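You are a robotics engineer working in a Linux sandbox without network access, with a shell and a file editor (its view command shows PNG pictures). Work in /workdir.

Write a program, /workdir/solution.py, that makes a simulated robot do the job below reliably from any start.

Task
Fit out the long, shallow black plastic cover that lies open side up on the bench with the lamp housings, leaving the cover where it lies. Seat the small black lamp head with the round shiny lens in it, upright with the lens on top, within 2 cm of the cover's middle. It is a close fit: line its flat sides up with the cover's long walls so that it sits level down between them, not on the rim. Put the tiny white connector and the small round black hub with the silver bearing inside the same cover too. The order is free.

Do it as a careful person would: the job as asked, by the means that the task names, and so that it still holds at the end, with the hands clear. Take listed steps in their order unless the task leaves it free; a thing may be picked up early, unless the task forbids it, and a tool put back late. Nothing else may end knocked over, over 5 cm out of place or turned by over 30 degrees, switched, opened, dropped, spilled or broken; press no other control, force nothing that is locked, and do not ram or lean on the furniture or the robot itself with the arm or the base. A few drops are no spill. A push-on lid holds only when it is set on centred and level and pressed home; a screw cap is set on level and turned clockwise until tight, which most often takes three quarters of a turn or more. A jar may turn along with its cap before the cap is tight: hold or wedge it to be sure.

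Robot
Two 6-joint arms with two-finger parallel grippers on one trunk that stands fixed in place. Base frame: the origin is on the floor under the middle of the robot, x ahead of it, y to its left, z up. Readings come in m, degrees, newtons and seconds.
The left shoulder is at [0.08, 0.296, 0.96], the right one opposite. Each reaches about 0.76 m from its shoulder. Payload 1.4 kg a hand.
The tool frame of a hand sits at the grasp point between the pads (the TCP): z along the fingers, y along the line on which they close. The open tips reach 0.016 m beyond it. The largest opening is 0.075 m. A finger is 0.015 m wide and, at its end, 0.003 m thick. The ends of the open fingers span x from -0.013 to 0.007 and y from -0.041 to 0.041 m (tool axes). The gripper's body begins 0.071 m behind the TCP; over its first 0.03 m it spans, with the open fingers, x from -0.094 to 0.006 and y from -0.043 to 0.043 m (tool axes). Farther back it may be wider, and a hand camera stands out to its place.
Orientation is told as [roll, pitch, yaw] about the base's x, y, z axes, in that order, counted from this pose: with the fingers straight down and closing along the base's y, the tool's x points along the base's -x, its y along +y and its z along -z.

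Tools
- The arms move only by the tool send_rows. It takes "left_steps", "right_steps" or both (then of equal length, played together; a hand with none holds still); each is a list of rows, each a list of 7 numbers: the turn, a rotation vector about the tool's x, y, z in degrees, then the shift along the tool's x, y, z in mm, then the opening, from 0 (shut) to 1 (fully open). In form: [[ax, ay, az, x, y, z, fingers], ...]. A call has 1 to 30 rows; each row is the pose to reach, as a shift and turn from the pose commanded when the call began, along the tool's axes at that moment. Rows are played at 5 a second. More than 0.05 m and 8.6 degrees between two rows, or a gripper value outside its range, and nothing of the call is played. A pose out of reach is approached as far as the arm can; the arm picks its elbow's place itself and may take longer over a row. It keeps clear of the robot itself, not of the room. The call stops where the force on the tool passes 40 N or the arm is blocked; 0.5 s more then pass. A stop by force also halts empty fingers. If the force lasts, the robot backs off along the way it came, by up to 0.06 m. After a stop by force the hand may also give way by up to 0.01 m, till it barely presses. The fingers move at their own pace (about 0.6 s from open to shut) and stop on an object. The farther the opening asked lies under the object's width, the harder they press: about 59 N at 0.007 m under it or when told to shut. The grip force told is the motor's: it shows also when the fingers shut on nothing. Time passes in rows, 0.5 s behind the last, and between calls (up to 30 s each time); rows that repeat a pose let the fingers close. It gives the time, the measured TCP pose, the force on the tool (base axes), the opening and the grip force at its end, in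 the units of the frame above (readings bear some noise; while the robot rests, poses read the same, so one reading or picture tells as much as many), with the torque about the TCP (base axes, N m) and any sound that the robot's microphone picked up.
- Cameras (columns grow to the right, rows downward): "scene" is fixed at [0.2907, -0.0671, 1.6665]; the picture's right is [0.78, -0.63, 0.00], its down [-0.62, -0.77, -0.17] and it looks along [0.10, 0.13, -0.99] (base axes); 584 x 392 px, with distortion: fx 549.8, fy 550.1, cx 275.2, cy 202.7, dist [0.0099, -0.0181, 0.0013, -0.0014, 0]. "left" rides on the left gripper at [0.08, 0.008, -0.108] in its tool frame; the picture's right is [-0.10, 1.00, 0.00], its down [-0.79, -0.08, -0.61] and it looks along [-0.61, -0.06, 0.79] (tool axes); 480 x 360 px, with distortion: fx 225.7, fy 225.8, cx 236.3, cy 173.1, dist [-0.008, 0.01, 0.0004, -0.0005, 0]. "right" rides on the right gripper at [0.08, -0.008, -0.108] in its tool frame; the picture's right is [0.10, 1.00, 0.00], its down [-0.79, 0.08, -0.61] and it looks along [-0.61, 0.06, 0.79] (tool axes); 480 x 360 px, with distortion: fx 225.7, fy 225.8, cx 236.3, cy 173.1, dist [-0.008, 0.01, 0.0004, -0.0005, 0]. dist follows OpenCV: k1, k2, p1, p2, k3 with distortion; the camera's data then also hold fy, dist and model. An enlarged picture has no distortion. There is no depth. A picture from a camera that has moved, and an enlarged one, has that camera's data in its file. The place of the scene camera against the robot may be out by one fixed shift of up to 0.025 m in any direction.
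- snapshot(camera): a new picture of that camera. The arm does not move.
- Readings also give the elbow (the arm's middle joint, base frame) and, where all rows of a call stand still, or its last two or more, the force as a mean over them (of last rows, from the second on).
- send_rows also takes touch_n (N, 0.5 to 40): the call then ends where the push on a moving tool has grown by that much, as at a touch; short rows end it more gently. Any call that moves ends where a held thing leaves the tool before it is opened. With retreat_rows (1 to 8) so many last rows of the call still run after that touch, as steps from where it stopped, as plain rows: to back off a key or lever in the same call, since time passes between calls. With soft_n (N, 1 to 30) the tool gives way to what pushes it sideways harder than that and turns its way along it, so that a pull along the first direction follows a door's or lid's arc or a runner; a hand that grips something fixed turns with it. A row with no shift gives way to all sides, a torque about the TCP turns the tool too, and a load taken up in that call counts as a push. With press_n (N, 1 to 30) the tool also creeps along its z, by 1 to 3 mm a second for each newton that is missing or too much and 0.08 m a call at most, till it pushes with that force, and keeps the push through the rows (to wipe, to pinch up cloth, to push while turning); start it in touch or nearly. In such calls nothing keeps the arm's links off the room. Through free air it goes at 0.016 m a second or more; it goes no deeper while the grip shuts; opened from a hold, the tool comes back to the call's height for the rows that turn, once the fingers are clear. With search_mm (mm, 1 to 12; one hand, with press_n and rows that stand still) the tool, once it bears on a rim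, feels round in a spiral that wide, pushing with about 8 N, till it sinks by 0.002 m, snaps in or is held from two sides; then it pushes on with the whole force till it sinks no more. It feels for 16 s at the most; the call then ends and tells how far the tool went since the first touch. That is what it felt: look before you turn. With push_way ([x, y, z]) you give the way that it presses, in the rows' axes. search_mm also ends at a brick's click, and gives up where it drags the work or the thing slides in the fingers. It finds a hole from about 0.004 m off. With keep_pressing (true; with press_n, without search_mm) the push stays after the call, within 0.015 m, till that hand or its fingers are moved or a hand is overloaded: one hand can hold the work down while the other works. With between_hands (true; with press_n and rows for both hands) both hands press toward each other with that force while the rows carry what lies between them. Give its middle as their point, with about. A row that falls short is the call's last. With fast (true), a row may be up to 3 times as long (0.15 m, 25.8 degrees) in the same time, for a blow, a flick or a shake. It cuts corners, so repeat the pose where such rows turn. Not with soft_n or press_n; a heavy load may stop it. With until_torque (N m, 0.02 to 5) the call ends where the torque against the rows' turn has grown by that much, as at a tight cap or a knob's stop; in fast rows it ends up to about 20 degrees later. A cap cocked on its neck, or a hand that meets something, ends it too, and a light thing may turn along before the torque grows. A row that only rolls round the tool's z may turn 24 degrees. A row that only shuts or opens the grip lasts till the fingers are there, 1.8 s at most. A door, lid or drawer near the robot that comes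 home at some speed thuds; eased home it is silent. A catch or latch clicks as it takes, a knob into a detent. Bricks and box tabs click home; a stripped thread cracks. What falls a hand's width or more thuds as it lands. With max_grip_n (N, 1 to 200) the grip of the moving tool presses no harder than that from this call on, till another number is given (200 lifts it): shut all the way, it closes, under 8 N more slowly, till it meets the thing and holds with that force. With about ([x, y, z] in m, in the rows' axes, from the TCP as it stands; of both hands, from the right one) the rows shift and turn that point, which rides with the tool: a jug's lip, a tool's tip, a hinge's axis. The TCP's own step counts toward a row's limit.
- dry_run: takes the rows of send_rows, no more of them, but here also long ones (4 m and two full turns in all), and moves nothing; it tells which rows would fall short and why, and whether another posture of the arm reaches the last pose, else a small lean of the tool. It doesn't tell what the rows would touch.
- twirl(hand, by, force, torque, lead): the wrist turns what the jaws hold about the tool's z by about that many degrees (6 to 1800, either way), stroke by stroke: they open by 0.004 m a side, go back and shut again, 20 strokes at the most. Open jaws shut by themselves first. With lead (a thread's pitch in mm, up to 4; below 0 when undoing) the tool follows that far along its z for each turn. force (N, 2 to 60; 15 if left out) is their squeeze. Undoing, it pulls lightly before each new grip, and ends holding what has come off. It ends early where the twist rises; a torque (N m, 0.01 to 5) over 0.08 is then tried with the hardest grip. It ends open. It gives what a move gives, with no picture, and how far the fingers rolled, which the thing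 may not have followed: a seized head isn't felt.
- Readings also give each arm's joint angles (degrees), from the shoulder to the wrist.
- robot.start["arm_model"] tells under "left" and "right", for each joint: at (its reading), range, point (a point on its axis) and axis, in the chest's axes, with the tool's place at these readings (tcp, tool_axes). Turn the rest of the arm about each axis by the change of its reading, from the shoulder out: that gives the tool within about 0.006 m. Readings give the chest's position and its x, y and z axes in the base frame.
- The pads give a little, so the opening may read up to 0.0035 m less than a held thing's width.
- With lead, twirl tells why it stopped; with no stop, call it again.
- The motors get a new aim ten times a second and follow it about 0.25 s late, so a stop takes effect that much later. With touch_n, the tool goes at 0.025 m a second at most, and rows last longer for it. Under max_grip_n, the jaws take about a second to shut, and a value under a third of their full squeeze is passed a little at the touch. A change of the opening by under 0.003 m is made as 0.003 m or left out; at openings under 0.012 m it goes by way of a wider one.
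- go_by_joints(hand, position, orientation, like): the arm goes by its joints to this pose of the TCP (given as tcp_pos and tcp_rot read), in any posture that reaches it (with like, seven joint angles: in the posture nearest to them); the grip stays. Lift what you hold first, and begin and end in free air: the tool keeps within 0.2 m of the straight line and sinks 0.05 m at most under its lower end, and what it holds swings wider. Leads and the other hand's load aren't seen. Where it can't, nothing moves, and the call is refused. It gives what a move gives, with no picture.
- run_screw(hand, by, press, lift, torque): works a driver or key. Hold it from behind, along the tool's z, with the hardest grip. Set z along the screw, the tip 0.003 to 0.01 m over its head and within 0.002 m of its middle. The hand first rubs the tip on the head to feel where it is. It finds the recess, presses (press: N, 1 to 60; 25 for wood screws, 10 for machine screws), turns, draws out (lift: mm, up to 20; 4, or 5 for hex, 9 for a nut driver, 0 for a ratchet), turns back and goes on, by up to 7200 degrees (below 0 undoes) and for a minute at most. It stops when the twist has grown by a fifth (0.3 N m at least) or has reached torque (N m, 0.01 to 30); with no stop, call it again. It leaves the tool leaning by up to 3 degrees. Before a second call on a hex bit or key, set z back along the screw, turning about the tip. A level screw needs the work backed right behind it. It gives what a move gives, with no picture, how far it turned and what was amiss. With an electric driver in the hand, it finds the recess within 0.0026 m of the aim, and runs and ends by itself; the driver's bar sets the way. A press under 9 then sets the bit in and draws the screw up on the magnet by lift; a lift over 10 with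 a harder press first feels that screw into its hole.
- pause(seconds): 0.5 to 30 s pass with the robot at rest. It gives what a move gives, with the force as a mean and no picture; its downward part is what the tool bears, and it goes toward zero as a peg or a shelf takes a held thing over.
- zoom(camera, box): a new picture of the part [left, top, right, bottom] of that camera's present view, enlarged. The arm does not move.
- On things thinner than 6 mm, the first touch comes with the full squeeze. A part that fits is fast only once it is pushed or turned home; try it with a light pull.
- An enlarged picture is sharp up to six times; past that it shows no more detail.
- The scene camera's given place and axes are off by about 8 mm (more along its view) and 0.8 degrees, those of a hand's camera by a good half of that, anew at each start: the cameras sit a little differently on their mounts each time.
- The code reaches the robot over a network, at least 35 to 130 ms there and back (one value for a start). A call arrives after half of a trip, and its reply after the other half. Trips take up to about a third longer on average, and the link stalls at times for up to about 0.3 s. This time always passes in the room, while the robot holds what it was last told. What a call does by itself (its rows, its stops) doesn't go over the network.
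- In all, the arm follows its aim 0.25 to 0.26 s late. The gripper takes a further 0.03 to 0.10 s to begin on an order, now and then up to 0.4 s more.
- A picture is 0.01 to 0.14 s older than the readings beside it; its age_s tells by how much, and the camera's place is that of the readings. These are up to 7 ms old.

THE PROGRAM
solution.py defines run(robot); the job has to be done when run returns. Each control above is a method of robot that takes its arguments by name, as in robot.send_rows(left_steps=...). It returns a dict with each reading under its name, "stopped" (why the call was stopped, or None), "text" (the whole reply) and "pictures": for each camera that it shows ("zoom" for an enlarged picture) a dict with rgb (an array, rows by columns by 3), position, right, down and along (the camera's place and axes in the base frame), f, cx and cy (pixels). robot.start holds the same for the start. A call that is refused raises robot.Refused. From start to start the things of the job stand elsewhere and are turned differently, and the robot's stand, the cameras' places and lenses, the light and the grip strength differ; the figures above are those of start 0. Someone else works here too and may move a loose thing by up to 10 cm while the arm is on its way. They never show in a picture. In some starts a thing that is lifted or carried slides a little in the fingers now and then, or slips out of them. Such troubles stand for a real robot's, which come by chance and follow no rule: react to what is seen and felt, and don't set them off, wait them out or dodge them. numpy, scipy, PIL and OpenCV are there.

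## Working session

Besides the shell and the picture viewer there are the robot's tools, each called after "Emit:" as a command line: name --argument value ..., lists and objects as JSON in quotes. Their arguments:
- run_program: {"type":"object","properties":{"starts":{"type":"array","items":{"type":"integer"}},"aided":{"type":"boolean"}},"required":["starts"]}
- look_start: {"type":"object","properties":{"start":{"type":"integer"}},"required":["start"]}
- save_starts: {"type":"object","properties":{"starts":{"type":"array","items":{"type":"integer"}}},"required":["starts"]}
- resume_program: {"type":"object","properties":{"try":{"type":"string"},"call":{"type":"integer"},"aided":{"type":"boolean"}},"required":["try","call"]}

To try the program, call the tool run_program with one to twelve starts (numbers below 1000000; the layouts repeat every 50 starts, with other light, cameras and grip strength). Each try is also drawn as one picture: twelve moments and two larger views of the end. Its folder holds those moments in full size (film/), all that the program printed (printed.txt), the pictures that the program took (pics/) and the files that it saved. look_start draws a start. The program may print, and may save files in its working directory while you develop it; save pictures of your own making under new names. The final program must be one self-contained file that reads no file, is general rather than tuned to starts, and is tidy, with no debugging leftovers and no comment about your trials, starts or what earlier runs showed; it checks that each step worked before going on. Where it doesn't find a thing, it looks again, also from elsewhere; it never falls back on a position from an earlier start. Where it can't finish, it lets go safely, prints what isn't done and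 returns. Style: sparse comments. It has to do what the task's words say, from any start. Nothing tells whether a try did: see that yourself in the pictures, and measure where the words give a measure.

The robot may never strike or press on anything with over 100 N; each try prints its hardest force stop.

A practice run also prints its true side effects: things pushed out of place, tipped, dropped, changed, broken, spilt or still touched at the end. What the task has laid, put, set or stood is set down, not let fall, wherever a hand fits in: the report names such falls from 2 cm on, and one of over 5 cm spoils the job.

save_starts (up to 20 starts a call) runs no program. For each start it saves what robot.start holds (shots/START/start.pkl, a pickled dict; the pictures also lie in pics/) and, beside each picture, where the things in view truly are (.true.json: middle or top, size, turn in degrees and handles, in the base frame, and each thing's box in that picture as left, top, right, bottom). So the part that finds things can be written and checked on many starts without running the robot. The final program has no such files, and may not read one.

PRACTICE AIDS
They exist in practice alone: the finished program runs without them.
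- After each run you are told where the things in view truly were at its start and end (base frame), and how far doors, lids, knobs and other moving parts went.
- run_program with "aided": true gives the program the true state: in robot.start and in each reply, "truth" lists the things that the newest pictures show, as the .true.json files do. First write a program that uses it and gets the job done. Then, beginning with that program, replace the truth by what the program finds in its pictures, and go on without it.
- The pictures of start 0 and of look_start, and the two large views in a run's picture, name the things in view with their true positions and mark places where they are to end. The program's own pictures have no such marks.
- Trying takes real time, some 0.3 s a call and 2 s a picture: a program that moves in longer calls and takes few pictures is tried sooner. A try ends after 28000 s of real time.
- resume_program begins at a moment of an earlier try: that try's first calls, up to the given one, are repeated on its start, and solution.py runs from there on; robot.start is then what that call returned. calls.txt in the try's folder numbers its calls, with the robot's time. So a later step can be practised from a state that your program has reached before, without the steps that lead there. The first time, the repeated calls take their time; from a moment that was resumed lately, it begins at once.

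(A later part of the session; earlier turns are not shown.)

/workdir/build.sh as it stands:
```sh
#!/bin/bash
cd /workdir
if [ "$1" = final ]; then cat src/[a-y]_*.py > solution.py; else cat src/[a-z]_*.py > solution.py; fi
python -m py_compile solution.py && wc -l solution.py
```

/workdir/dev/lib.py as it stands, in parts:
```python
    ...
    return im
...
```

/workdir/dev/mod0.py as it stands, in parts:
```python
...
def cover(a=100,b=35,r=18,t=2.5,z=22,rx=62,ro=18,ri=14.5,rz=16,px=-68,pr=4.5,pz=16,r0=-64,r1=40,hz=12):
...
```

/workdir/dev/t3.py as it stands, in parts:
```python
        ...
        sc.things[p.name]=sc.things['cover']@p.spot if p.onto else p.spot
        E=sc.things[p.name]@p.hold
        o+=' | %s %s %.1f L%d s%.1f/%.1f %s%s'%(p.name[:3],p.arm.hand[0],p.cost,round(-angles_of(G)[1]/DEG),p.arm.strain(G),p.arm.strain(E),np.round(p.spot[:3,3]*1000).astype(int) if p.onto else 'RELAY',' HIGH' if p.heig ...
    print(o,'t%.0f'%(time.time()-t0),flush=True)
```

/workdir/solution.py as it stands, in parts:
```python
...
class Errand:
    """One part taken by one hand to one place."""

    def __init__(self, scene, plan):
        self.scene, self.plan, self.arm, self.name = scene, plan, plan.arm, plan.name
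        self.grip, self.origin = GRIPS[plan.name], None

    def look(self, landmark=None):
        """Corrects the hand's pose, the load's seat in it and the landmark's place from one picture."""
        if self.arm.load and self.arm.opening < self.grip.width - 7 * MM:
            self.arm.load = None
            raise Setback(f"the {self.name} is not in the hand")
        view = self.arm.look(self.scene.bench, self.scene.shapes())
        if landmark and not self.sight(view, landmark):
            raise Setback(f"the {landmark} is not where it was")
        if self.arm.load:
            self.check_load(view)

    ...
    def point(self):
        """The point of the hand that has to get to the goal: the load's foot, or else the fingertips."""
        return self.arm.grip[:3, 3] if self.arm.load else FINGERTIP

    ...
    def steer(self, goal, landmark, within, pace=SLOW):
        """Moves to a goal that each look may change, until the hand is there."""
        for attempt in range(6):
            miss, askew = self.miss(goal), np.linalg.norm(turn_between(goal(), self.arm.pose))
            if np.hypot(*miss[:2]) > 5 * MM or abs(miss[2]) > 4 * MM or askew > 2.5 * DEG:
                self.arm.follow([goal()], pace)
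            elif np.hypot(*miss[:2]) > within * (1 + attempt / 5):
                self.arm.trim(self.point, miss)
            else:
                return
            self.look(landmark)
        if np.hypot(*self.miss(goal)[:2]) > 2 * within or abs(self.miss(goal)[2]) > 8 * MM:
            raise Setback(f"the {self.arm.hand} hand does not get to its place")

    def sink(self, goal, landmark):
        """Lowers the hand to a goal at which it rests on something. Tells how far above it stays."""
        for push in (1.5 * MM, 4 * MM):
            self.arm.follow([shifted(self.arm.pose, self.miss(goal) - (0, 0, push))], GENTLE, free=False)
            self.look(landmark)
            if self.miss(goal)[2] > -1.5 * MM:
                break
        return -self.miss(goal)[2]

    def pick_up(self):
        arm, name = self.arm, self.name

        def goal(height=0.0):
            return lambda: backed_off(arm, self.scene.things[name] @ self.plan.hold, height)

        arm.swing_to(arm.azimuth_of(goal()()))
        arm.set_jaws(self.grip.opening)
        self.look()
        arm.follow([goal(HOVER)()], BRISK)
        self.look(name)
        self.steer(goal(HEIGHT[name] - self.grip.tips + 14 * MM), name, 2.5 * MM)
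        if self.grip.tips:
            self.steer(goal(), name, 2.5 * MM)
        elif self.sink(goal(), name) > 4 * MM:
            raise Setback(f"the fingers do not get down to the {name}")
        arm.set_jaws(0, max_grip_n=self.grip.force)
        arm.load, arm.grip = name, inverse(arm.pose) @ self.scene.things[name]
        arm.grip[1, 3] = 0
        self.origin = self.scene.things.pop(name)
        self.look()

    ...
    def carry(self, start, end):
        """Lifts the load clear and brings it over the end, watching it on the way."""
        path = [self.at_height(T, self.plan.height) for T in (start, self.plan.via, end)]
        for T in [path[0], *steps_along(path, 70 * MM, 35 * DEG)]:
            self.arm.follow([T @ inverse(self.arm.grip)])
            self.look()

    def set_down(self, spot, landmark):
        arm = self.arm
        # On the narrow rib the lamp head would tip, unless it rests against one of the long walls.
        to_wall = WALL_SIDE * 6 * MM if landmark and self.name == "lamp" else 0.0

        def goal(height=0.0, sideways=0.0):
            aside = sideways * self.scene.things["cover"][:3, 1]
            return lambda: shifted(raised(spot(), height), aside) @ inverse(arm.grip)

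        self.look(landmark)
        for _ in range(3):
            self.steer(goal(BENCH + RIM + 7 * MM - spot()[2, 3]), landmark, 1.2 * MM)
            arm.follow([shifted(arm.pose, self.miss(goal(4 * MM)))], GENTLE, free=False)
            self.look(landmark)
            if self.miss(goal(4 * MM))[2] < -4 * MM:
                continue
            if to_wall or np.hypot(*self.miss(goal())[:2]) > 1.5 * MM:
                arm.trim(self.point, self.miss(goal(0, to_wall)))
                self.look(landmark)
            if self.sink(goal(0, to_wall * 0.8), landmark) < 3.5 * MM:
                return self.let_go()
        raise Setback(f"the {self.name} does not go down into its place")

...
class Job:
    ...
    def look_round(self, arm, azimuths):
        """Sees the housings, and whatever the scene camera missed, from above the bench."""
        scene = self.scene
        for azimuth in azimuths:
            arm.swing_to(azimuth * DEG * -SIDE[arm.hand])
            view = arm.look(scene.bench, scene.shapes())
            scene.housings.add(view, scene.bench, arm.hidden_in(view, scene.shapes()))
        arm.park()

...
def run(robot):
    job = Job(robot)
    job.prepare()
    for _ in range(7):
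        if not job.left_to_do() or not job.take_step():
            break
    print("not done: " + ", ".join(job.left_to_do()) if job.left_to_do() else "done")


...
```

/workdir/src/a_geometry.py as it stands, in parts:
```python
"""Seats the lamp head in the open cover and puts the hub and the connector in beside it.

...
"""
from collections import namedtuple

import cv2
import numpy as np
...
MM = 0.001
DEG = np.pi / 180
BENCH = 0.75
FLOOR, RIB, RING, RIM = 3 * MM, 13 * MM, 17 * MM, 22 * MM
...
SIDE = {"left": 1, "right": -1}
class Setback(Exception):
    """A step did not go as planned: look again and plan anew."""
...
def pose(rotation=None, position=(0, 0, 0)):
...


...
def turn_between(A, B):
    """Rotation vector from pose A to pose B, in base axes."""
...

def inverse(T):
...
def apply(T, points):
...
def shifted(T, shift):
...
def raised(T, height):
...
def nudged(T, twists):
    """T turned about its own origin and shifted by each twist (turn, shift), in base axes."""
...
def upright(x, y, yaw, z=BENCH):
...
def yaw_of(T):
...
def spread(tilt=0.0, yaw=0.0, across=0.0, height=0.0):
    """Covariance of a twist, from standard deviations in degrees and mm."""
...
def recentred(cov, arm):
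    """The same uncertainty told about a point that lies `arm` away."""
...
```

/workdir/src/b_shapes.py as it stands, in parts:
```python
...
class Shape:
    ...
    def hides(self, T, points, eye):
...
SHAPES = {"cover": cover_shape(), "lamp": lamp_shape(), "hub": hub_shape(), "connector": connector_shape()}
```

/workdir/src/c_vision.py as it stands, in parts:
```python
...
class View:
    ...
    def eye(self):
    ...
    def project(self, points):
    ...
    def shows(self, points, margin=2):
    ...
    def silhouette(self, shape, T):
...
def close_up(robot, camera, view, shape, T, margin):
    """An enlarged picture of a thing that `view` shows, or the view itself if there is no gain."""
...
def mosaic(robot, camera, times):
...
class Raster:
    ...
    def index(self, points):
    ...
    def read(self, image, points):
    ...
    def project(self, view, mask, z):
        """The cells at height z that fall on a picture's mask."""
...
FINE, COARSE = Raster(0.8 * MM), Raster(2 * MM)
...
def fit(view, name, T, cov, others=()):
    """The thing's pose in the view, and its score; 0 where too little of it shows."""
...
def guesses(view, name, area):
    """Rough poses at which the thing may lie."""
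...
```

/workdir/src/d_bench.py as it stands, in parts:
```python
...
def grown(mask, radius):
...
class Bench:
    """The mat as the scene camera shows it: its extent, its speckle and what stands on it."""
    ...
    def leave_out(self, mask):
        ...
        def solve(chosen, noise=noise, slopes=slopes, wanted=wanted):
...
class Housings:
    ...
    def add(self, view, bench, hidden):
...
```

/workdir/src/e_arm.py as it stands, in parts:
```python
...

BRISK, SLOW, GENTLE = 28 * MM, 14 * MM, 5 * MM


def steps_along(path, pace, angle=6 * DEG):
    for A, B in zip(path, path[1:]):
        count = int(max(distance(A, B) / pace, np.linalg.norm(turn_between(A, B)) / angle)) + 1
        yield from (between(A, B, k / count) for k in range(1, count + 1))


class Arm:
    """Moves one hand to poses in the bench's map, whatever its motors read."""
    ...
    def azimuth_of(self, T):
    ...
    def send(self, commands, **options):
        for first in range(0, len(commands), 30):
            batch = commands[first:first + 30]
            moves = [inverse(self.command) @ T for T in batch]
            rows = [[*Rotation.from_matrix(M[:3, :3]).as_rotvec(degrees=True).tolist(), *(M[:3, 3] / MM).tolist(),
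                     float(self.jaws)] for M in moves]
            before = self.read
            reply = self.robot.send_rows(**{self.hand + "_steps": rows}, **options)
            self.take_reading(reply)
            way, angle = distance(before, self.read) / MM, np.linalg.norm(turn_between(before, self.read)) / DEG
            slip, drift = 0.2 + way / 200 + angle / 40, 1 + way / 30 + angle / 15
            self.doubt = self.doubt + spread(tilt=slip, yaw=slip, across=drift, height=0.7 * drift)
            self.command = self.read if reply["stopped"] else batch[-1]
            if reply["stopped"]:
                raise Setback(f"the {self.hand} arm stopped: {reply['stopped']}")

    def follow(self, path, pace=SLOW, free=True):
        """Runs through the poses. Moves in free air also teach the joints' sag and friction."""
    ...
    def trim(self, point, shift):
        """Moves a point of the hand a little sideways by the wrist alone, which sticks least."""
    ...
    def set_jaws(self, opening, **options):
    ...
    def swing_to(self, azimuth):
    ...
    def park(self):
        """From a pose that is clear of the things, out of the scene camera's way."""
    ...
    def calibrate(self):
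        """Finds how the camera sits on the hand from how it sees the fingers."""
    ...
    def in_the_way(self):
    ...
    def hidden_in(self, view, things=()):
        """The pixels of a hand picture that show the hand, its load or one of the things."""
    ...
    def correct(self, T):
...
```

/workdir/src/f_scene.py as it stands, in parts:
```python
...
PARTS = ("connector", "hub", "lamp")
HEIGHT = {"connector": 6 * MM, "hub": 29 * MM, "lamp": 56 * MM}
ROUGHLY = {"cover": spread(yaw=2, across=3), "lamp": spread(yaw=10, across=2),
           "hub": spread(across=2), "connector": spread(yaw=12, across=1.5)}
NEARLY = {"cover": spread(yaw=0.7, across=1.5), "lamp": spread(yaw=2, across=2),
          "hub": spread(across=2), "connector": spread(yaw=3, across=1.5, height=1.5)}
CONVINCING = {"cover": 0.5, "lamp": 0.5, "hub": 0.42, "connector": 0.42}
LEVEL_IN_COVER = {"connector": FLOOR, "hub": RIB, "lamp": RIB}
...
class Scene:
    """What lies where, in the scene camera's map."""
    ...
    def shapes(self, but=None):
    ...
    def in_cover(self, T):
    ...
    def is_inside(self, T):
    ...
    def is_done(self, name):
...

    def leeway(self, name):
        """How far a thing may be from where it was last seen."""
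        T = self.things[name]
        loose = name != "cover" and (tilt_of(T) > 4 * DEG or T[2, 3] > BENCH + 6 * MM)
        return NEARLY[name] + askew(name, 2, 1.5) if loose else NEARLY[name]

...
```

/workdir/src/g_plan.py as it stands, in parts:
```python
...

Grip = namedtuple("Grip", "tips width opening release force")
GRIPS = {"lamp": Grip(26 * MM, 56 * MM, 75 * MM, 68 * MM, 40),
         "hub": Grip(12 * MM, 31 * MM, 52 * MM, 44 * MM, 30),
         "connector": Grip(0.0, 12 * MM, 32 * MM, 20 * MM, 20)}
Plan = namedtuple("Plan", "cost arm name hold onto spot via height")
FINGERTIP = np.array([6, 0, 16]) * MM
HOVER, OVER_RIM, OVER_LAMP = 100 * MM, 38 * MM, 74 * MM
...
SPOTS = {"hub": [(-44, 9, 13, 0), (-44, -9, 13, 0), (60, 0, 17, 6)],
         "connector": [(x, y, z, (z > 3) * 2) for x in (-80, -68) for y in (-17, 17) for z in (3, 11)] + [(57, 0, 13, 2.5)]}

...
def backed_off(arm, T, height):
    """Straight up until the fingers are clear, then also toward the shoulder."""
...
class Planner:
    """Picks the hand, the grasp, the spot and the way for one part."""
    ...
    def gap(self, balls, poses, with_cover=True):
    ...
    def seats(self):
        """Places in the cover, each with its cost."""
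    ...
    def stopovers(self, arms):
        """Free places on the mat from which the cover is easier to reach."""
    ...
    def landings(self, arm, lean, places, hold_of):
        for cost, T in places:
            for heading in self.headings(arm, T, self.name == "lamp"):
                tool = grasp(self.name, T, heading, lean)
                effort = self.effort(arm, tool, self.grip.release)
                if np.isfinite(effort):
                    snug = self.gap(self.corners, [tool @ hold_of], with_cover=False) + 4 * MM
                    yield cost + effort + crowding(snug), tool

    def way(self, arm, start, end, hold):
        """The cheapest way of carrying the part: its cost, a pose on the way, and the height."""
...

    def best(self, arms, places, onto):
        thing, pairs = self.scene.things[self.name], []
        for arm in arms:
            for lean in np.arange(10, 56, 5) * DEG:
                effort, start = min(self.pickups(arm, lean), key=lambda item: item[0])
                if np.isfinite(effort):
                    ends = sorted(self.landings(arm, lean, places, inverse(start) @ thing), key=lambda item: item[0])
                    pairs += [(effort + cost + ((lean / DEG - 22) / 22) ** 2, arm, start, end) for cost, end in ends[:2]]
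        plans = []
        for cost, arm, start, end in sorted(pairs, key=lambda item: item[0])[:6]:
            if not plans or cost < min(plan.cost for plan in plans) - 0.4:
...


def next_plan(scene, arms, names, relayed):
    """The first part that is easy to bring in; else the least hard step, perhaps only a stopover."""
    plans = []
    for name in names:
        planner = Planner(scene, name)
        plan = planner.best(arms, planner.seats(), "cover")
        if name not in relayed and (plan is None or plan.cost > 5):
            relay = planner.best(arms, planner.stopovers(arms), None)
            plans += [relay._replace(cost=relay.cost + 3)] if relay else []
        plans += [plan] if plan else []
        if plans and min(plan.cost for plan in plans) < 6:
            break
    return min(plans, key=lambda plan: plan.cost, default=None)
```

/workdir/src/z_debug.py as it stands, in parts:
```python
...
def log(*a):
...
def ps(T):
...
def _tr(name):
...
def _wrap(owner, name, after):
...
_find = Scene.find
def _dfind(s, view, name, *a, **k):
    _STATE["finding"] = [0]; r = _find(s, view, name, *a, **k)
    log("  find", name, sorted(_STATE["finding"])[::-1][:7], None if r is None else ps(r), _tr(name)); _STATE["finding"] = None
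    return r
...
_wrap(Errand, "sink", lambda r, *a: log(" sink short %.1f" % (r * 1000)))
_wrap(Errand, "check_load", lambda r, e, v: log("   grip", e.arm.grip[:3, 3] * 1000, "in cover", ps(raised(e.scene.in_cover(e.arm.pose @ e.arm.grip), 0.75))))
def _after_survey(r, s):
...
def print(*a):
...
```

```bash
cd /workdir; cp -r src /tmp/src_010; python - <<'E'
import re
def sub(path, old, new):
    s=open(path).read(); assert s.count(old)==1,(path,old,s.count(old)); open(path,'w').write(s.replace(old,new))

# ---- arm: a lost load is noticed after every call
sub('src/e_arm.py','''            if reply["stopped"]:
                raise Setback(f"the {self.hand} arm stopped: {reply['stopped']}")
''','''            self.check_grip()
            if reply["stopped"]:
                raise Setback(f"the {self.hand} arm stopped: {reply['stopped']}")

    def check_grip(self):
        if self.load and self.opening < GRIPS[self.load].least:
            lost, self.load = self.load, None
            raise Setback(f"the {lost} is not in the hand")
''')
sub('src/g_plan.py','''Grip = namedtuple("Grip", "tips width opening release force")
GRIPS = {"lamp": Grip(26 * MM, 56 * MM, 75 * MM, 68 * MM, 40),
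         "hub": Grip(12 * MM, 31 * MM, 52 * MM, 44 * MM, 30),
         "connector": Grip(0.0, 12 * MM, 32 * MM, 20 * MM, 20)}
''','')
sub('src/e_arm.py','''BRISK, SLOW, GENTLE = 28 * MM, 14 * MM, 5 * MM
''','''BRISK, SLOW, GENTLE = 28 * MM, 14 * MM, 5 * MM
# Height of the fingertips on a part, its width, the jaws' opening while it is held (at least),
# before it is taken and after it is let go, and their force.
Grip = namedtuple("Grip", "tips width least opening release force")
GRIPS = {"lamp": Grip(26 * MM, 56 * MM, 40 * MM, 75 * MM, 68 * MM, 40),
         "hub": Grip(12 * MM, 31 * MM, 17 * MM, 52 * MM, 44 * MM, 30),
         "connector": Grip(0.0, 12 * MM, 3 * MM, 32 * MM, 20 * MM, 20)}
''')
sub('src/g_plan.py','''"connector": [(x, y, z, (z > 3) * 2) for x in (-80, -68) for y in (-17, 17) for z in (3, 11)] + [(57, 0, 13, 2.5)]}''',
'''"connector": [(x, y, z, cost + 2 * (z > 3)) for x, y, cost in [(-49, -17, 0), (-49, 17, 0), (-81, -15, 1), (-81, 15, 1)]
                       for z in (3, 13)] + [(60, 0, 17, 4)]}''')
sub('src/g_plan.py','''                    snug = self.gap(self.corners, [tool @ hold_of], with_cover=False) + 4 * MM
''','''                    snug = self.gap(self.corners, [tool @ hold_of], with_cover=self.name == "connector") + 3 * MM
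''')
sub('src/g_plan.py','''    def best(self, arms, places, onto):''','''    def best(self, arms, places, onto):''')

s=open('src/f_scene.py').read()
a=s.index('    def leeway(self, name):'); 
s=s[:a]+'''    def is_loose(self, name):
        """Whether a part lies in or on the cover, where it need not be level."""
        return name != "cover" and "cover" in self.things and np.all(
            abs(self.in_cover(self.things[name])[:2, 3]) < np.add((100 * MM, 35 * MM), GRIPS[name].width / 2 - 3 * MM))

    def leeway(self, name):
        """How far a thing may be from where it was last seen."""
        return NEARLY[name] + askew(name, 2, 1.5) if self.is_loose(name) else NEARLY[name]

    def track(self, view, name):
        """Looks for a thing where it was last."""
        T = self.things[name]
        if not self.is_loose(name):
            T = upright(*T[:2, 3], yaw_of(T))
        T, score = fit(view, name, T, self.leeway(name), self.shapes(but=name))
        if score > CONVINCING[name]:
            self.things[name] = T
        elif not (name in PARTS and self.is_done(name) and self.is_screened(view, name)):
            del self.things[name]

    def find(self, view, name, hidden=()):
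        """Looks for a thing all over the bench."""
        area = grown(self.bench.mat, 35 if name == "cover" else 15) | (grown(self.bench.mat, 70) & ~self.bench.seen)
        area &= COARSE.seen(view, BENCH)
        if name != "cover":
            for shape, T in [*self.shapes(but="cover"), *hidden]:
                area &= ~grown(COARSE.project(view, view.silhouette(shape, T) > 0, BENCH + HEIGHT[name]), 1)
        found = []
        for T in guesses(view, name, area):
            cov, ray = ROUGHLY[name], np.r_[0, 0, 0, (T[:3, 3] - view.eye) / (view.eye[2] - BENCH)]
            if self.camera_rise is None:
                cov = cov + np.outer(ray, ray) * (20 * MM) ** 2
            elif name != "cover" and self.is_inside(T):
                T, cov = shifted(T, -ray[3:] * LEVEL_IN_COVER[name]), cov + askew(name, 10, 2)
            found.append(fit(view, name, T, cov, [*self.shapes(), *hidden]))
        T, score = max(found, key=lambda item: item[1], default=(None, 0.0))
        if score > CONVINCING[name]:
            self.things[name] = T

    def missing(self):
        return [name for name in SHAPES if name not in self.things]

    def survey(self):
        view = mosaic(self.robot, "scene", 3)
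        if self.camera_rise is None:
            # The cover's known size tells how high the camera truly hangs.
            self.bench = Bench(view)
            self.find(view, "cover")
            self.camera_rise = BENCH - self.things["cover"][2, 3] if self.things else 0.0
        view.T = raised(view.T, self.camera_rise)
        self.bench = Bench(view)
        for name in SHAPES:
            if name in self.things:
                self.track(view, name)
        for name in self.missing():
            self.find(view, name)
        covered = sum((view.silhouette(*part) for part in self.shapes()), np.zeros(view.size[::-1], np.uint8))
        self.bench.leave_out(grown(COARSE.project(view, covered > 0, BENCH), 2))
        self.housings.add(view, self.bench, covered > 0)

    def is_screened(self, view, name):
        corners = apply(self.things[name], SHAPES[name].solids[-1])
        hidden = [shape.hides(T, corners, view.eye) for shape, T in self.shapes(but=name)]
        return np.any(hidden) or not view.shows(corners).all()


'''
s=s.replace('''NEARLY = {"cover": spread(yaw=0.7, across=1.5),''','''NEARLY = {"cover": spread(yaw=1, across=2),''')
s=s.replace('''"connector": spread(yaw=3, across=1.5, height=1.5)}''','''"connector": spread(yaw=4, across=1.5, height=1)}''')
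s=s.replace('''"hub": 0.42, "connector": 0.42}''','''"hub": 0.42, "connector": 0.4}''')
open('src/f_scene.py','w').write(s)
E
cat > src/h_job.py <<'E'
# ---------------------------------------------------------------- the job

WALL_GAP = 4 * MM
# The height from which a part may be let go in the cover.
LOW_ENOUGH = {"connector": 16 * MM, "hub": 20 * MM, "lamp": 17 * MM}


class Errand:
    """One part taken by one hand to one place."""

    def __init__(self, scene, plan):
        self.scene, self.plan, self.arm, self.name = scene, plan, plan.arm, plan.name
        self.grip, self.surveyed, self.origin = GRIPS[plan.name], dict(scene.things), None

    def look(self, landmark=None):
        """Corrects the hand's pose, the load's seat in it and the landmark's place from one picture."""
        view = self.arm.look(self.scene.bench, self.scene.shapes())
        if landmark:
            leeway = spread(yaw=0.3, across=0.6) if landmark == "cover" else self.scene.leeway(landmark)
            if not any(self.sight(view, landmark, self.surveyed[landmark], leeway * k) for k in (1, 6)):
                raise Setback(f"the {landmark} is not where it was")
        if self.arm.load:
            self.check_load(view)

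    def sight(self, view, name, T, leeway):
        both = leeway + recentred(view.doubt, T[:3, 3] - view.eye)
        near = view if name == "cover" else close_up(self.arm.robot, self.arm.hand, view, SHAPES[name], T, 20 * MM)
        seen, score = fit(near, name, T, both, self.arm.in_the_way() + self.scene.shapes(but=name))
        if score < CONVINCING[name]:
            return False
        # The surprise is shared between the thing and the camera, by how unsure each was.
        surprise = np.r_[turn_between(T, seen), seen[:3, 3] - T[:3, 3]]
        self.scene.things[name] = nudged(T, leeway @ np.linalg.solve(both, surprise))
        view.T = self.scene.things[name] @ inverse(seen) @ view.T
        self.arm.correct(view.T @ inverse(self.arm.mount))
        return True

    def check_load(self, view):
        """Follows the load where it has clearly slid in the fingers."""
        arm, T = self.arm, self.arm.pose @ self.arm.grip
        near = close_up(arm.robot, arm.hand, view, SHAPES[self.name], T, 12 * MM)
        (_, still), (seen, slid) = (fit(near, self.name, T, cov, arm.in_the_way()[:1])
                                    for cov in (spread(across=0.4, height=0.4), spread(across=1, height=4)))
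        if slid > max(still + 0.1, CONVINCING[self.name] + 0.1):
            arm.grip = inverse(arm.pose) @ seen

    @property
    def point(self):
        """The point of the hand that has to get to the goal: the load's foot, or else the fingertips."""
        return self.arm.grip[:3, 3] if self.arm.load else FINGERTIP

    def miss(self, goal):
        return apply(goal(), self.point) - apply(self.arm.pose, self.point)

    def steer(self, goal, landmark, within, above=4 * MM):
        """Moves to a goal that each look may change, until the hand is there or a little above."""
        for attempt in range(7):
            miss, askew = self.miss(goal), np.linalg.norm(turn_between(goal(), self.arm.pose))
            aside, patience = np.hypot(*miss[:2]), 1 + attempt / 6
            if aside > 6 * MM or askew > 2.5 * DEG or not -above * patience < miss[2] < 4 * MM * patience:
                self.arm.follow([goal()], free=attempt == 0)
            elif aside > within * patience:
                self.arm.trim(self.point, miss)
            else:
                return
            self.look(landmark)
        raise Setback(f"the {self.arm.hand} hand does not get to its place")

    def sink(self, goal, landmark):
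        """Lowers the hand to a goal at which it rests on something. Tells how far above it stays."""
        for push in (1.5 * MM, 4 * MM):
            self.arm.follow([shifted(self.arm.pose, self.miss(goal) - (0, 0, push))], GENTLE, free=False)
            self.look(landmark)
            if self.miss(goal)[2] > -1.5 * MM:
                break
        return -self.miss(goal)[2]

    def pick_up(self):
        arm, name, things = self.arm, self.name, self.scene.things

        def goal(height=0.0):
            return lambda: backed_off(arm, things[name] @ self.plan.hold, height)

        arm.swing_to(arm.azimuth_of(goal()()))
        arm.set_jaws(self.grip.opening)
        self.look()
        arm.follow([goal(HOVER)()], BRISK)
        self.look(name)
        self.steer(goal(HEIGHT[name] - self.grip.tips + 15 * MM), name, 2.5 * MM, above=10 * MM)
        if self.grip.tips:
            self.steer(goal(), name, 2.5 * MM)
        elif self.sink(goal(), name) > 4.5 * MM:
            raise Setback(f"the fingers do not get down to the {name}")
        arm.set_jaws(0, max_grip_n=self.grip.force)
        # The closing fingers square and centre the part.
        self.origin = things.pop(name)
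        arm.load, arm.grip = name, pose(self.plan.hold[:3, :3].T, (inverse(arm.pose) @ self.origin)[:3, 3] * (1, 0, 1))
        arm.check_grip()
        self.look()

    def carry(self, start, end):
        """Lifts the load clear and brings it over the end, watching it on the way."""
        path = [raised(T, BENCH + self.plan.height - T[2, 3]) for T in (start, self.plan.via, end)]
        for T in [path[0], *steps_along(path, 90 * MM, 45 * DEG)]:
            self.arm.follow([T @ inverse(self.arm.grip)])
            self.look()

    def bringing(self, spot, shift=(0, 0, 0)):
        """The goal of the hand that has its load at a spot."""
        return lambda: shifted(spot(), shift) @ inverse(self.arm.grip)

    def set_on_bench(self, T):
        self.steer(self.bringing(lambda: T, (0, 0, 15 * MM)), None, 4 * MM, above=15 * MM)
        self.sink(self.bringing(lambda: T), None)

    def set_in_cover(self):
        def spot():
            return self.scene.things["cover"] @ self.plan.spot

        def height():
            return (self.arm.pose @ self.arm.grip)[2, 3] - BENCH

        self.look("cover")
        for _ in range(3):
            self.steer(self.bringing(spot, (0, 0, RIM + 10 * MM - self.plan.spot[2, 3])), "cover", 1.2 * MM, above=10 * MM)
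            inside = self.bringing(spot, (0, 0, RING - self.plan.spot[2, 3]))
            self.arm.follow([shifted(self.arm.pose, self.miss(inside))], GENTLE, free=False)
            self.look("cover")
            goal = self.bringing(spot)
            if self.name == "lamp" and height() < RIM - 1.5 * MM:
                goal = self.touch_wall(spot)
            elif np.hypot(*self.miss(goal)[:2]) > 1.5 * MM:
                self.arm.trim(self.point, self.miss(goal))
                self.look("cover")
            self.sink(goal, "cover")
            if height() < max(LOW_ENOUGH[self.name], self.plan.spot[2, 3] + 3 * MM):
                return
        raise Setback(f"the {self.name} does not go down into its place")

    def touch_wall(self, spot):
        """On the narrow rib the lamp head stays level only against a long wall. Gives the goal there."""
        across = self.scene.things["cover"][:3, 1]
        across = across * -np.sign(self.miss(self.bringing(spot)) @ across)
        self.arm.trim(self.point, self.miss(self.bringing(spot, across * (WALL_GAP + 1 * MM))))
        self.look()
        return self.bringing(spot, across * (WALL_GAP + 2 * MM))

    def let_go(self):
        arm = self.arm
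        self.scene.things[self.name] = arm.pose @ arm.grip
        arm.load = None
        arm.set_jaws(self.grip.release)

    def run(self):
        plan = self.plan
        self.pick_up()
        if plan.onto:
            self.carry(self.origin, self.scene.things[plan.onto] @ plan.spot)
            self.set_in_cover()
        else:
            self.carry(self.origin, plan.spot)
            self.set_on_bench(plan.spot)
        self.let_go()

    def give_up(self):
        """Takes a part that is still in the hand back to where it came from, or at least sets it down."""
        arm = self.arm
        with noting_trouble(arm.robot):
            if arm.load:
                self.carry(arm.pose @ arm.grip, self.origin)
                self.set_on_bench(self.origin)
                self.let_go()
        with noting_trouble(arm.robot):
            if arm.load:
                here = arm.pose @ arm.grip
                self.sink(self.bringing(lambda: here, (0, 0, BENCH - here[2, 3])), None)
        if arm.load:
            self.let_go()

    def withdraw(self):
        arm, things = self.arm, self.scene.things
        if arm.pose[2, 3] < BENCH + 0.1:
            arm.follow([backed_off(arm, arm.pose, height) for height in (45 * MM, 70 * MM)])
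            if self.name in things and self.origin is not None:
                view = arm.look(self.scene.bench, self.scene.shapes())
                T = things[self.name]
                if self.name == "connector" and self.scene.is_inside(T):
                    T = raised(T, BENCH + FLOOR - T[2, 3])
                self.sight(view, self.name, T, NEARLY[self.name] + spread(tilt=12, across=3, height=3))
        arm.park()


@contextmanager
def noting_trouble(robot):
    try:
        yield
    except (Setback, robot.Refused) as trouble:
        print(trouble)


class Job:
    def __init__(self, robot):
        self.robot, self.scene, self.arms = robot, Scene(robot), [Arm(robot, hand) for hand in SIDE]
        self.relayed = set()

    def left_to_do(self):
        return [name for name in PARTS if not self.scene.is_done(name)]

    def look_round(self, azimuths):
        """Sees the housings, and whatever the scene camera missed, from above the bench."""
        scene = self.scene
        for arm in self.arms:
            for azimuth in azimuths:
                arm.swing_to(azimuth * DEG * -SIDE[arm.hand])
                view = arm.look(scene.bench, scene.shapes())
                scene.housings.add(view, scene.bench, arm.hidden_in(view, scene.shapes()))
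                if scene.missing():
                    sharp = mosaic(self.robot, arm.hand, 2)
                    sharp.T = view.T
                    for name in scene.missing():
                        scene.find(sharp, name, arm.in_the_way())
            arm.park()

    def prepare(self):
        for arm in self.arms:
            arm.park()
            arm.calibrate()
        self.scene.survey()
        self.look_round((10, 40))

    def take_step(self):
        if self.scene.missing():
            self.look_round((-15, 10, 35, 55))
        names = [name for name in self.left_to_do() if name in self.scene.things]
        plan = next_plan(self.scene, self.arms, names, self.relayed) if "cover" in self.scene.things else None
        if plan is None:
            return False
        errand = Errand(self.scene, plan)
        with noting_trouble(self.robot):
            errand.run()
            if not plan.onto:
                self.relayed.add(plan.name)
        errand.give_up()
        errand.withdraw()
        self.scene.survey()
        return True


def run(robot):
    job = Job(robot)
    with noting_trouble(robot):
        job.prepare()
        for _ in range(8):
            if not job.left_to_do() or not job.take_step():
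                break
    print("not done: " + ", ".join(job.left_to_do()) if job.left_to_do() else "done")


E
python - <<'E'
def sub(path, old, new):
    s=open(path).read(); assert s.count(old)==1,(path,old,s.count(old)); open(path,'w').write(s.replace(old,new))
sub('/workdir/src/a_geometry.py','from collections import namedtuple\n','from collections import namedtuple\nfrom contextlib import contextmanager\n')
sub('/workdir/src/z_debug.py','''r = _find(s, view, name, *a, **k)
''','''_find(s, view, name, *a, **k); r = s.things.get(name)
''')
sub('/workdir/src/z_debug.py','''_wrap(Errand, "check_load",''','''_wrap(Errand, "let_go", lambda r, e: log("LETGO", e.name, ps(raised(e.scene.in_cover(e.scene.things[e.name]), 0.75)), _tr(e.name)))
_wrap(Errand, "check_load",''')
E
./build.sh; cd dev; python t3.py 0 1 2 3 4 5 6 7 8 9 10 11 12 13 18 31 32
```

```text
1498 solution.py
 0 | con l 3.5 L25 s0.0/0.0 RELAY | con l 5.6 L35 s0.0/0.0 [60  0 17] | hub r 2.2 L50 s0.0/0.0 [-44   9  13] | lam l 1.7 L45 s0.0/0.1 [ 8  0 13] | con l 9.4 L35 s0.0/0.0 [60  0 17] | con l 9.4 L35 s0.0/0.0 [60  0 17] t11
 1 | con r 2.1 L20 s0.3/0.4 [-49 -17   3] | hub l 1.5 L40 s0.0/0.0 [-44   9  13] | lam r 1.2 L30 s0.0/0.0 [ 8  0 13] t4
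 2 | con r 1.3 L20 s0.4/0.0 [-49  17   3] | hub l 2.3 L45 s0.0/0.2 [-44   9  13] | lam r 0.7 L30 s0.0/0.0 [ 8  0 13] t4
 3 | con r 1.0 L20 s0.0/0.2 [-49 -17   3] | hub l 1.2 L35 s0.0/0.1 [-44  -9  13] | lam r 0.7 L20 s0.0/0.0 [ 8  0 13] t5
 4 | con r 4.6 L25 s0.0/0.8 [-49 -17   3] | hub l 3.2 L45 s0.0/0.1 [-44  -9  13] | lam r 0.8 L20 s0.0/0.0 [ 8  0 13] t5
 5 | con r 2.0 L20 s0.5/0.2 [-49  17   3] | hub l 3.1 L45 s0.0/0.6 [-44   9  13] | lam r 1.3 L35 s0.0/0.3 [ 8  0 13] t5
 6 | con l 3.9 L35 s0.0/0.0 [-49  17   3] | hub l 1.4 L35 s0.3/0.0 [-44   9  13] | lam r 0.6 L20 s0.0/0.0 [ 8  0 13] t3
 7 | con r 1.9 L20 s0.7/0.0 [-49  17   3] | hub l 1.1 L35 s0.0/0.0 [-44   9  13] | lam r 1.1 L35 s0.0/0.0 [ 8  0 13] t7
 8 | con r 2.5 L10 s0.0/0.3 [-49  17   3] | hub r 1.0 L30 s0.2/0.0 [-44   9  13] | lam r 1.1 L25 s0.0/0.0 [ 8  0 13] t6
 9 | con r 3.3 L30 s0.0/0.2 [-49  17   3] | hub l 1.1 L30 s0.0/0.3 [-44  -9  13] | lam r 1.2 L30 s0.0/0.3 [ 8  0 13] t7
10 | con r 1.1 L20 s0.0/0.0 [-49  17   3] | hub r 2.4 L40 s0.5/0.0 [-44  -9  13] | lam l 2.0 L45 s0.0/0.3 [ 8  0 13] t8
11 | con r 2.1 L20 s0.0/0.0 [-49  17   3] | hub r 1.3 L35 s0.0/0.0 [-44   9  13] | lam r 0.9 L25 s0.0/0.3 [ 8  0 13] t6
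12 | con r 1.9 L25 s0.0/0.0 [-49  17   3] | hub l 0.8 L25 s0.0/0.0 [-44   9  13] | lam l 1.8 L35 s0.0/0.0 [ 8  0 13] t7
13 | con r 3.6 L35 s0.1/0.0 RELAY | con r 5.8 L45 s0.0/0.4 [-49  17  13] | hub l 3.3 L25 s0.0/0.0 RELAY | lam r 1.5 L40 s0.0/0.0 [ 8  0 13] | hub r 11.6 L30 s0.0/0.0 [60  0 17] t14
18 | con r 1.3 L20 s0.0/0.3 [-49 -17   3] | hub r 0.8 L25 s0.0/0.0 [-44   9  13] | lam r 0.9 L25 s0.0/0.0 [ 8  0 13] t7
31 | con l 4.8 L40 s0.0/0.0 RELAY | con l 5.9 L35 s0.0/0.4 [60  0 17] | hub l 3.5 L20 s0.0/0.0 RELAY | hub r 4.5 L50 s0.2/0.9 [-44   9  13] | lam l 2.5 L50 s0.0/0.3 [ 8  0 13] | con l 9.7 L40 s0.0/0.0 [60  0 17] t13
32 | con r 3.5 L20 s0.0/0.0 RELAY | con r 4.9 L45 s0.2/0.0 [-49  17  13] | hub l 4.0 L25 s0.0/0.0 RELAY | lam r 2.2 L50 s0.0/0.3 [ 8  0 13] | NONE ['hub'] t14
```

```bash
cd /workdir; python - <<'E'
s=open('src/g_plan.py').read()
a=s.index('def next_plan')
s=s[:a]+'''def next_plan(scene, arms, names, relayed):
    """The first part that is easy to bring in; else the least hard step, perhaps only a stopover."""
    plans = []
    for name in names:
        planner = Planner(scene, name)
        options = [(planner.best(arms, planner.seats(), "cover"), 0)]
        if name not in relayed and (options[0][0] is None or options[0][0].cost > 5):
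            options.append((planner.best(arms, planner.stopovers(arms), None), 3))
        # Once it is seated, the lamp head is in the way of the other parts.
        early = 8 * (name == "lamp" and len(names) > 1)
        plans += [(plan.cost + extra + early, plan) for plan, extra in options if plan]
        if plans and min(cost for cost, _ in plans) < 7:
            break
    return min(plans, key=lambda item: item[0], default=(0, None))[1]


'''
open('src/g_plan.py','w').write(s)
s=open('dev/t3.py').read()
s=s.replace("        E=sc.things[p.name]@p.hold\n","        E=sc.things[p.name]@p.hold\n        if p.onto and p.name=='connector': sc.things[p.name][2,3]=BENCH+FLOOR\n")
open('dev/t3.py','w').write(s)
E
./build.sh; cd dev; python t3.py 0 13 31 32 15 20 29 37
```

```text
1499 solution.py
 0 | con l 0.5 L25 s0.0/0.0 RELAY | con l 5.6 L35 s0.0/0.0 [60  0 17] | hub r 2.1 L50 s0.0/0.0 [-44   9  13] | lam l 1.7 L45 s0.0/0.1 [ 8  0 13] t8
13 | con r 0.6 L35 s0.1/0.0 RELAY | con r 5.8 L45 s0.0/0.4 [-49  17  13] | hub l 4.9 L50 s0.0/1.1 [-44  -9  13] | lam r 1.8 L40 s0.0/0.0 [ 8  0 13] t7
31 | con l 1.8 L40 s0.0/0.0 RELAY | con l 5.9 L35 s0.0/0.4 [60  0 17] | hub l 0.5 L20 s0.0/0.0 RELAY | hub r 4.5 L50 s0.2/0.9 [-44   9  13] | lam l 2.5 L50 s0.0/0.3 [ 8  0 13] t10
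32 | con r 0.5 L20 s0.0/0.0 RELAY | con r 4.9 L45 s0.2/0.0 [-49  17  13] | hub l 4.1 L45 s0.0/0.7 [-44   9  13] | lam r 3.9 L55 s0.0/0.0 [ 8  0 13] t9
15 | con r 1.2 L30 s0.0/0.1 [-49 -17   3] | lam l 1.0 L40 s0.0/0.0 [ 8  0 13] | hub l 3.4 L50 s0.7/0.0 RELAY | hub r 5.5 L35 s0.0/0.0 [-44   9  13] t8
20 | con r 2.1 L30 s0.1/0.7 [-49 -17   3] | hub r 1.0 L30 s0.1/0.0 [-44  -9  13] | lam r 1.7 L40 s0.0/0.0 [ 8  0 13] t4
29 | con r 1.8 L30 s0.2/0.0 RELAY | con l 5.2 L35 s0.0/0.7 [-49 -17  13] | hub l 1.7 L40 s0.0/0.4 [-44  -9  13] | lam r 1.1 L35 s0.0/0.2 [ 8  0 13] t7
37 | con l 0.3 L20 s0.0/0.0 RELAY | con l 5.2 L30 s0.0/0.0 [60  0 17] | hub l 2.6 L45 s0.0/0.2 [-44   9  13] | lam l 1.1 L35 s0.0/0.0 [ 8  0 13] t8
```

Emit:
run_program --starts '[8,18,3,1]' --aided true

```text
start 8: the program ran to its end; ended at 436 s after 489 calls; force stops 0; side effects: none; picture: runs/011_start8/film.png
truly, at the start (base frame, m): lamp head middle [0.344, -0.009, 0.778], turned -144.0 degrees; black yoke cover middle [0.527, -0.082, 0.761], turned 25.0 degrees; dropped connector middle [0.4, -0.048, 0.753], turned -13.0 degrees; red-dot spindle hub middle [0.446, 0.105, 0.761], turned 25.0 degrees; insulating tape middle [0.347, 0.148, 0.759], turned 45.0 degrees; red-dot hub bearing middle [0.446, 0.105, 0.775], slid to 0.0 (shut 0.0, open 0.007); black lamp housing middle [0.678, 0.131, 0.845], turned 31.0 degrees
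truly, at the end (base frame, m): lamp head middle [0.53, -0.073, 0.791], turned -156.0 degrees; black yoke cover middle [0.526, -0.081, 0.761], turned 24.0 degrees; dropped connector middle [0.487, -0.116, 0.757], turned 98.0 degrees; red-dot spindle hub middle [0.487, -0.114, 0.772], turned 99.0 degrees; black lamp housing middle [0.595, 0.529, 0.845], turned 55.0 degrees
truly, parts that move: red-dot hub bearing slides from 0 (shut) to 7 (open) mm: 0 at the start, 0 to 0.1 on the way, 0.1 at the end
248 the right hand does not get to its place
436 not done: lamp

start 18: the program ran to its end; ended at 235 s after 228 calls; force stops 0; side effects: none; picture: runs/011_start18/film.png
truly, at the start (base frame, m): lamp head middle [0.309, 0.052, 0.778], turned -158.0 degrees; black yoke cover middle [0.515, -0.115, 0.761], turned 14.0 degrees; dropped connector middle [0.358, -0.053, 0.753], turned 5.0 degrees; red-dot spindle hub middle [0.419, 0.087, 0.761], turned -67.0 degrees; insulating tape middle [0.347, 0.148, 0.759], turned 45.0 degrees; red-dot hub bearing middle [0.419, 0.087, 0.775], slid to 0.0 (shut 0.0, open 0.007)
truly, at the end (base frame, m): lamp head middle [0.528, -0.117, 0.791], turned -166.0 degrees; black yoke cover middle [0.515, -0.115, 0.761], turned 14.0 degrees; dropped connector middle [0.473, -0.143, 0.757], turned 97.0 degrees; red-dot spindle hub middle [0.48, -0.138, 0.773], turned -178.0 degrees; black lamp housing middle [0.595, 0.529, 0.845], turned 55.0 degrees
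truly, parts that move: red-dot hub bearing slides from 0 (shut) to 7 (open) mm: 0 at the start, 0 to 0 on the way, 0 at the end
234 done

start 3: the program ran to its end; ended at 500 s after 459 calls; force stops 0; side effects: dropped connector on the floor; picture: runs/011_start3/film.png
truly, at the start (base frame, m): lamp head middle [0.354, 0.021, 0.778], turned -138.0 degrees; black yoke cover middle [0.518, -0.105, 0.761], turned -105.0 degrees; dropped connector middle [0.366, -0.102, 0.752], turned 163.0 degrees; red-dot spindle hub middle [0.468, 0.168, 0.761], turned 171.0 degrees; insulating tape middle [0.347, 0.148, 0.759], turned 45.0 degrees; red-dot hub bearing middle [0.468, 0.168, 0.775], slid to 0.0 (shut 0.0, open 0.007); black lamp housing middle [0.678, 0.131, 0.845], turned 31.0 degrees
truly, at the end (base frame, m): lamp head middle [0.388, -0.057, 0.778], turned -143.0 degrees; black yoke cover middle [0.518, -0.105, 0.761], turned -105.0 degrees; dropped connector middle [0.053, -0.336, 0.003], turned -28.0 degrees; red-dot spindle hub middle [0.515, -0.06, 0.771], turned -163.0 degrees
truly, parts that move: red-dot hub bearing slides from 0 (shut) to 7 (open) mm: 0 at the start, 0 to 0 on the way, 0 at the end
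83 the connector is not in the hand
118 the connector is not in the hand
177 the connector is not where it was
233 the connector is not where it was
378 the lamp is not where it was
440 the connector is not where it was
493 the connector is not where it was
500 not done: connector, lamp

start 1: the program ran to its end; ended at 337 s after 356 calls; force stops 0; side effects: none; picture: runs/011_start1/film.png
truly, at the start (base frame, m): lamp head middle [0.377, -0.009, 0.778], turned -47.0 degrees; black yoke cover middle [0.567, -0.079, 0.761], turned 22.0 degrees; dropped connector middle [0.451, -0.153, 0.753], turned -54.0 degrees; red-dot spindle hub middle [0.506, 0.194, 0.761], turned -50.0 degrees; insulating tape middle [0.347, 0.148, 0.759], turned 45.0 degrees; red-dot hub bearing middle [0.506, 0.194, 0.775], slid to 0.0 (shut 0.0, open 0.007); black lamp housing middle [0.678, 0.131, 0.845], turned 31.0 degrees
truly, at the end (base frame, m): lamp head middle [0.579, -0.08, 0.791], turned -68.0 degrees; black yoke cover middle [0.568, -0.079, 0.761], turned 22.0 degrees; red-dot spindle hub middle [0.524, -0.085, 0.773], turned -43.0 degrees
truly, parts that move: red-dot hub bearing slides from 0 (shut) to 7 (open) mm: 0 at the start, 0 to 0 on the way, 0 at the end
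124 the connector does not go down into its place
219 the hub is not where it was
336 done
```

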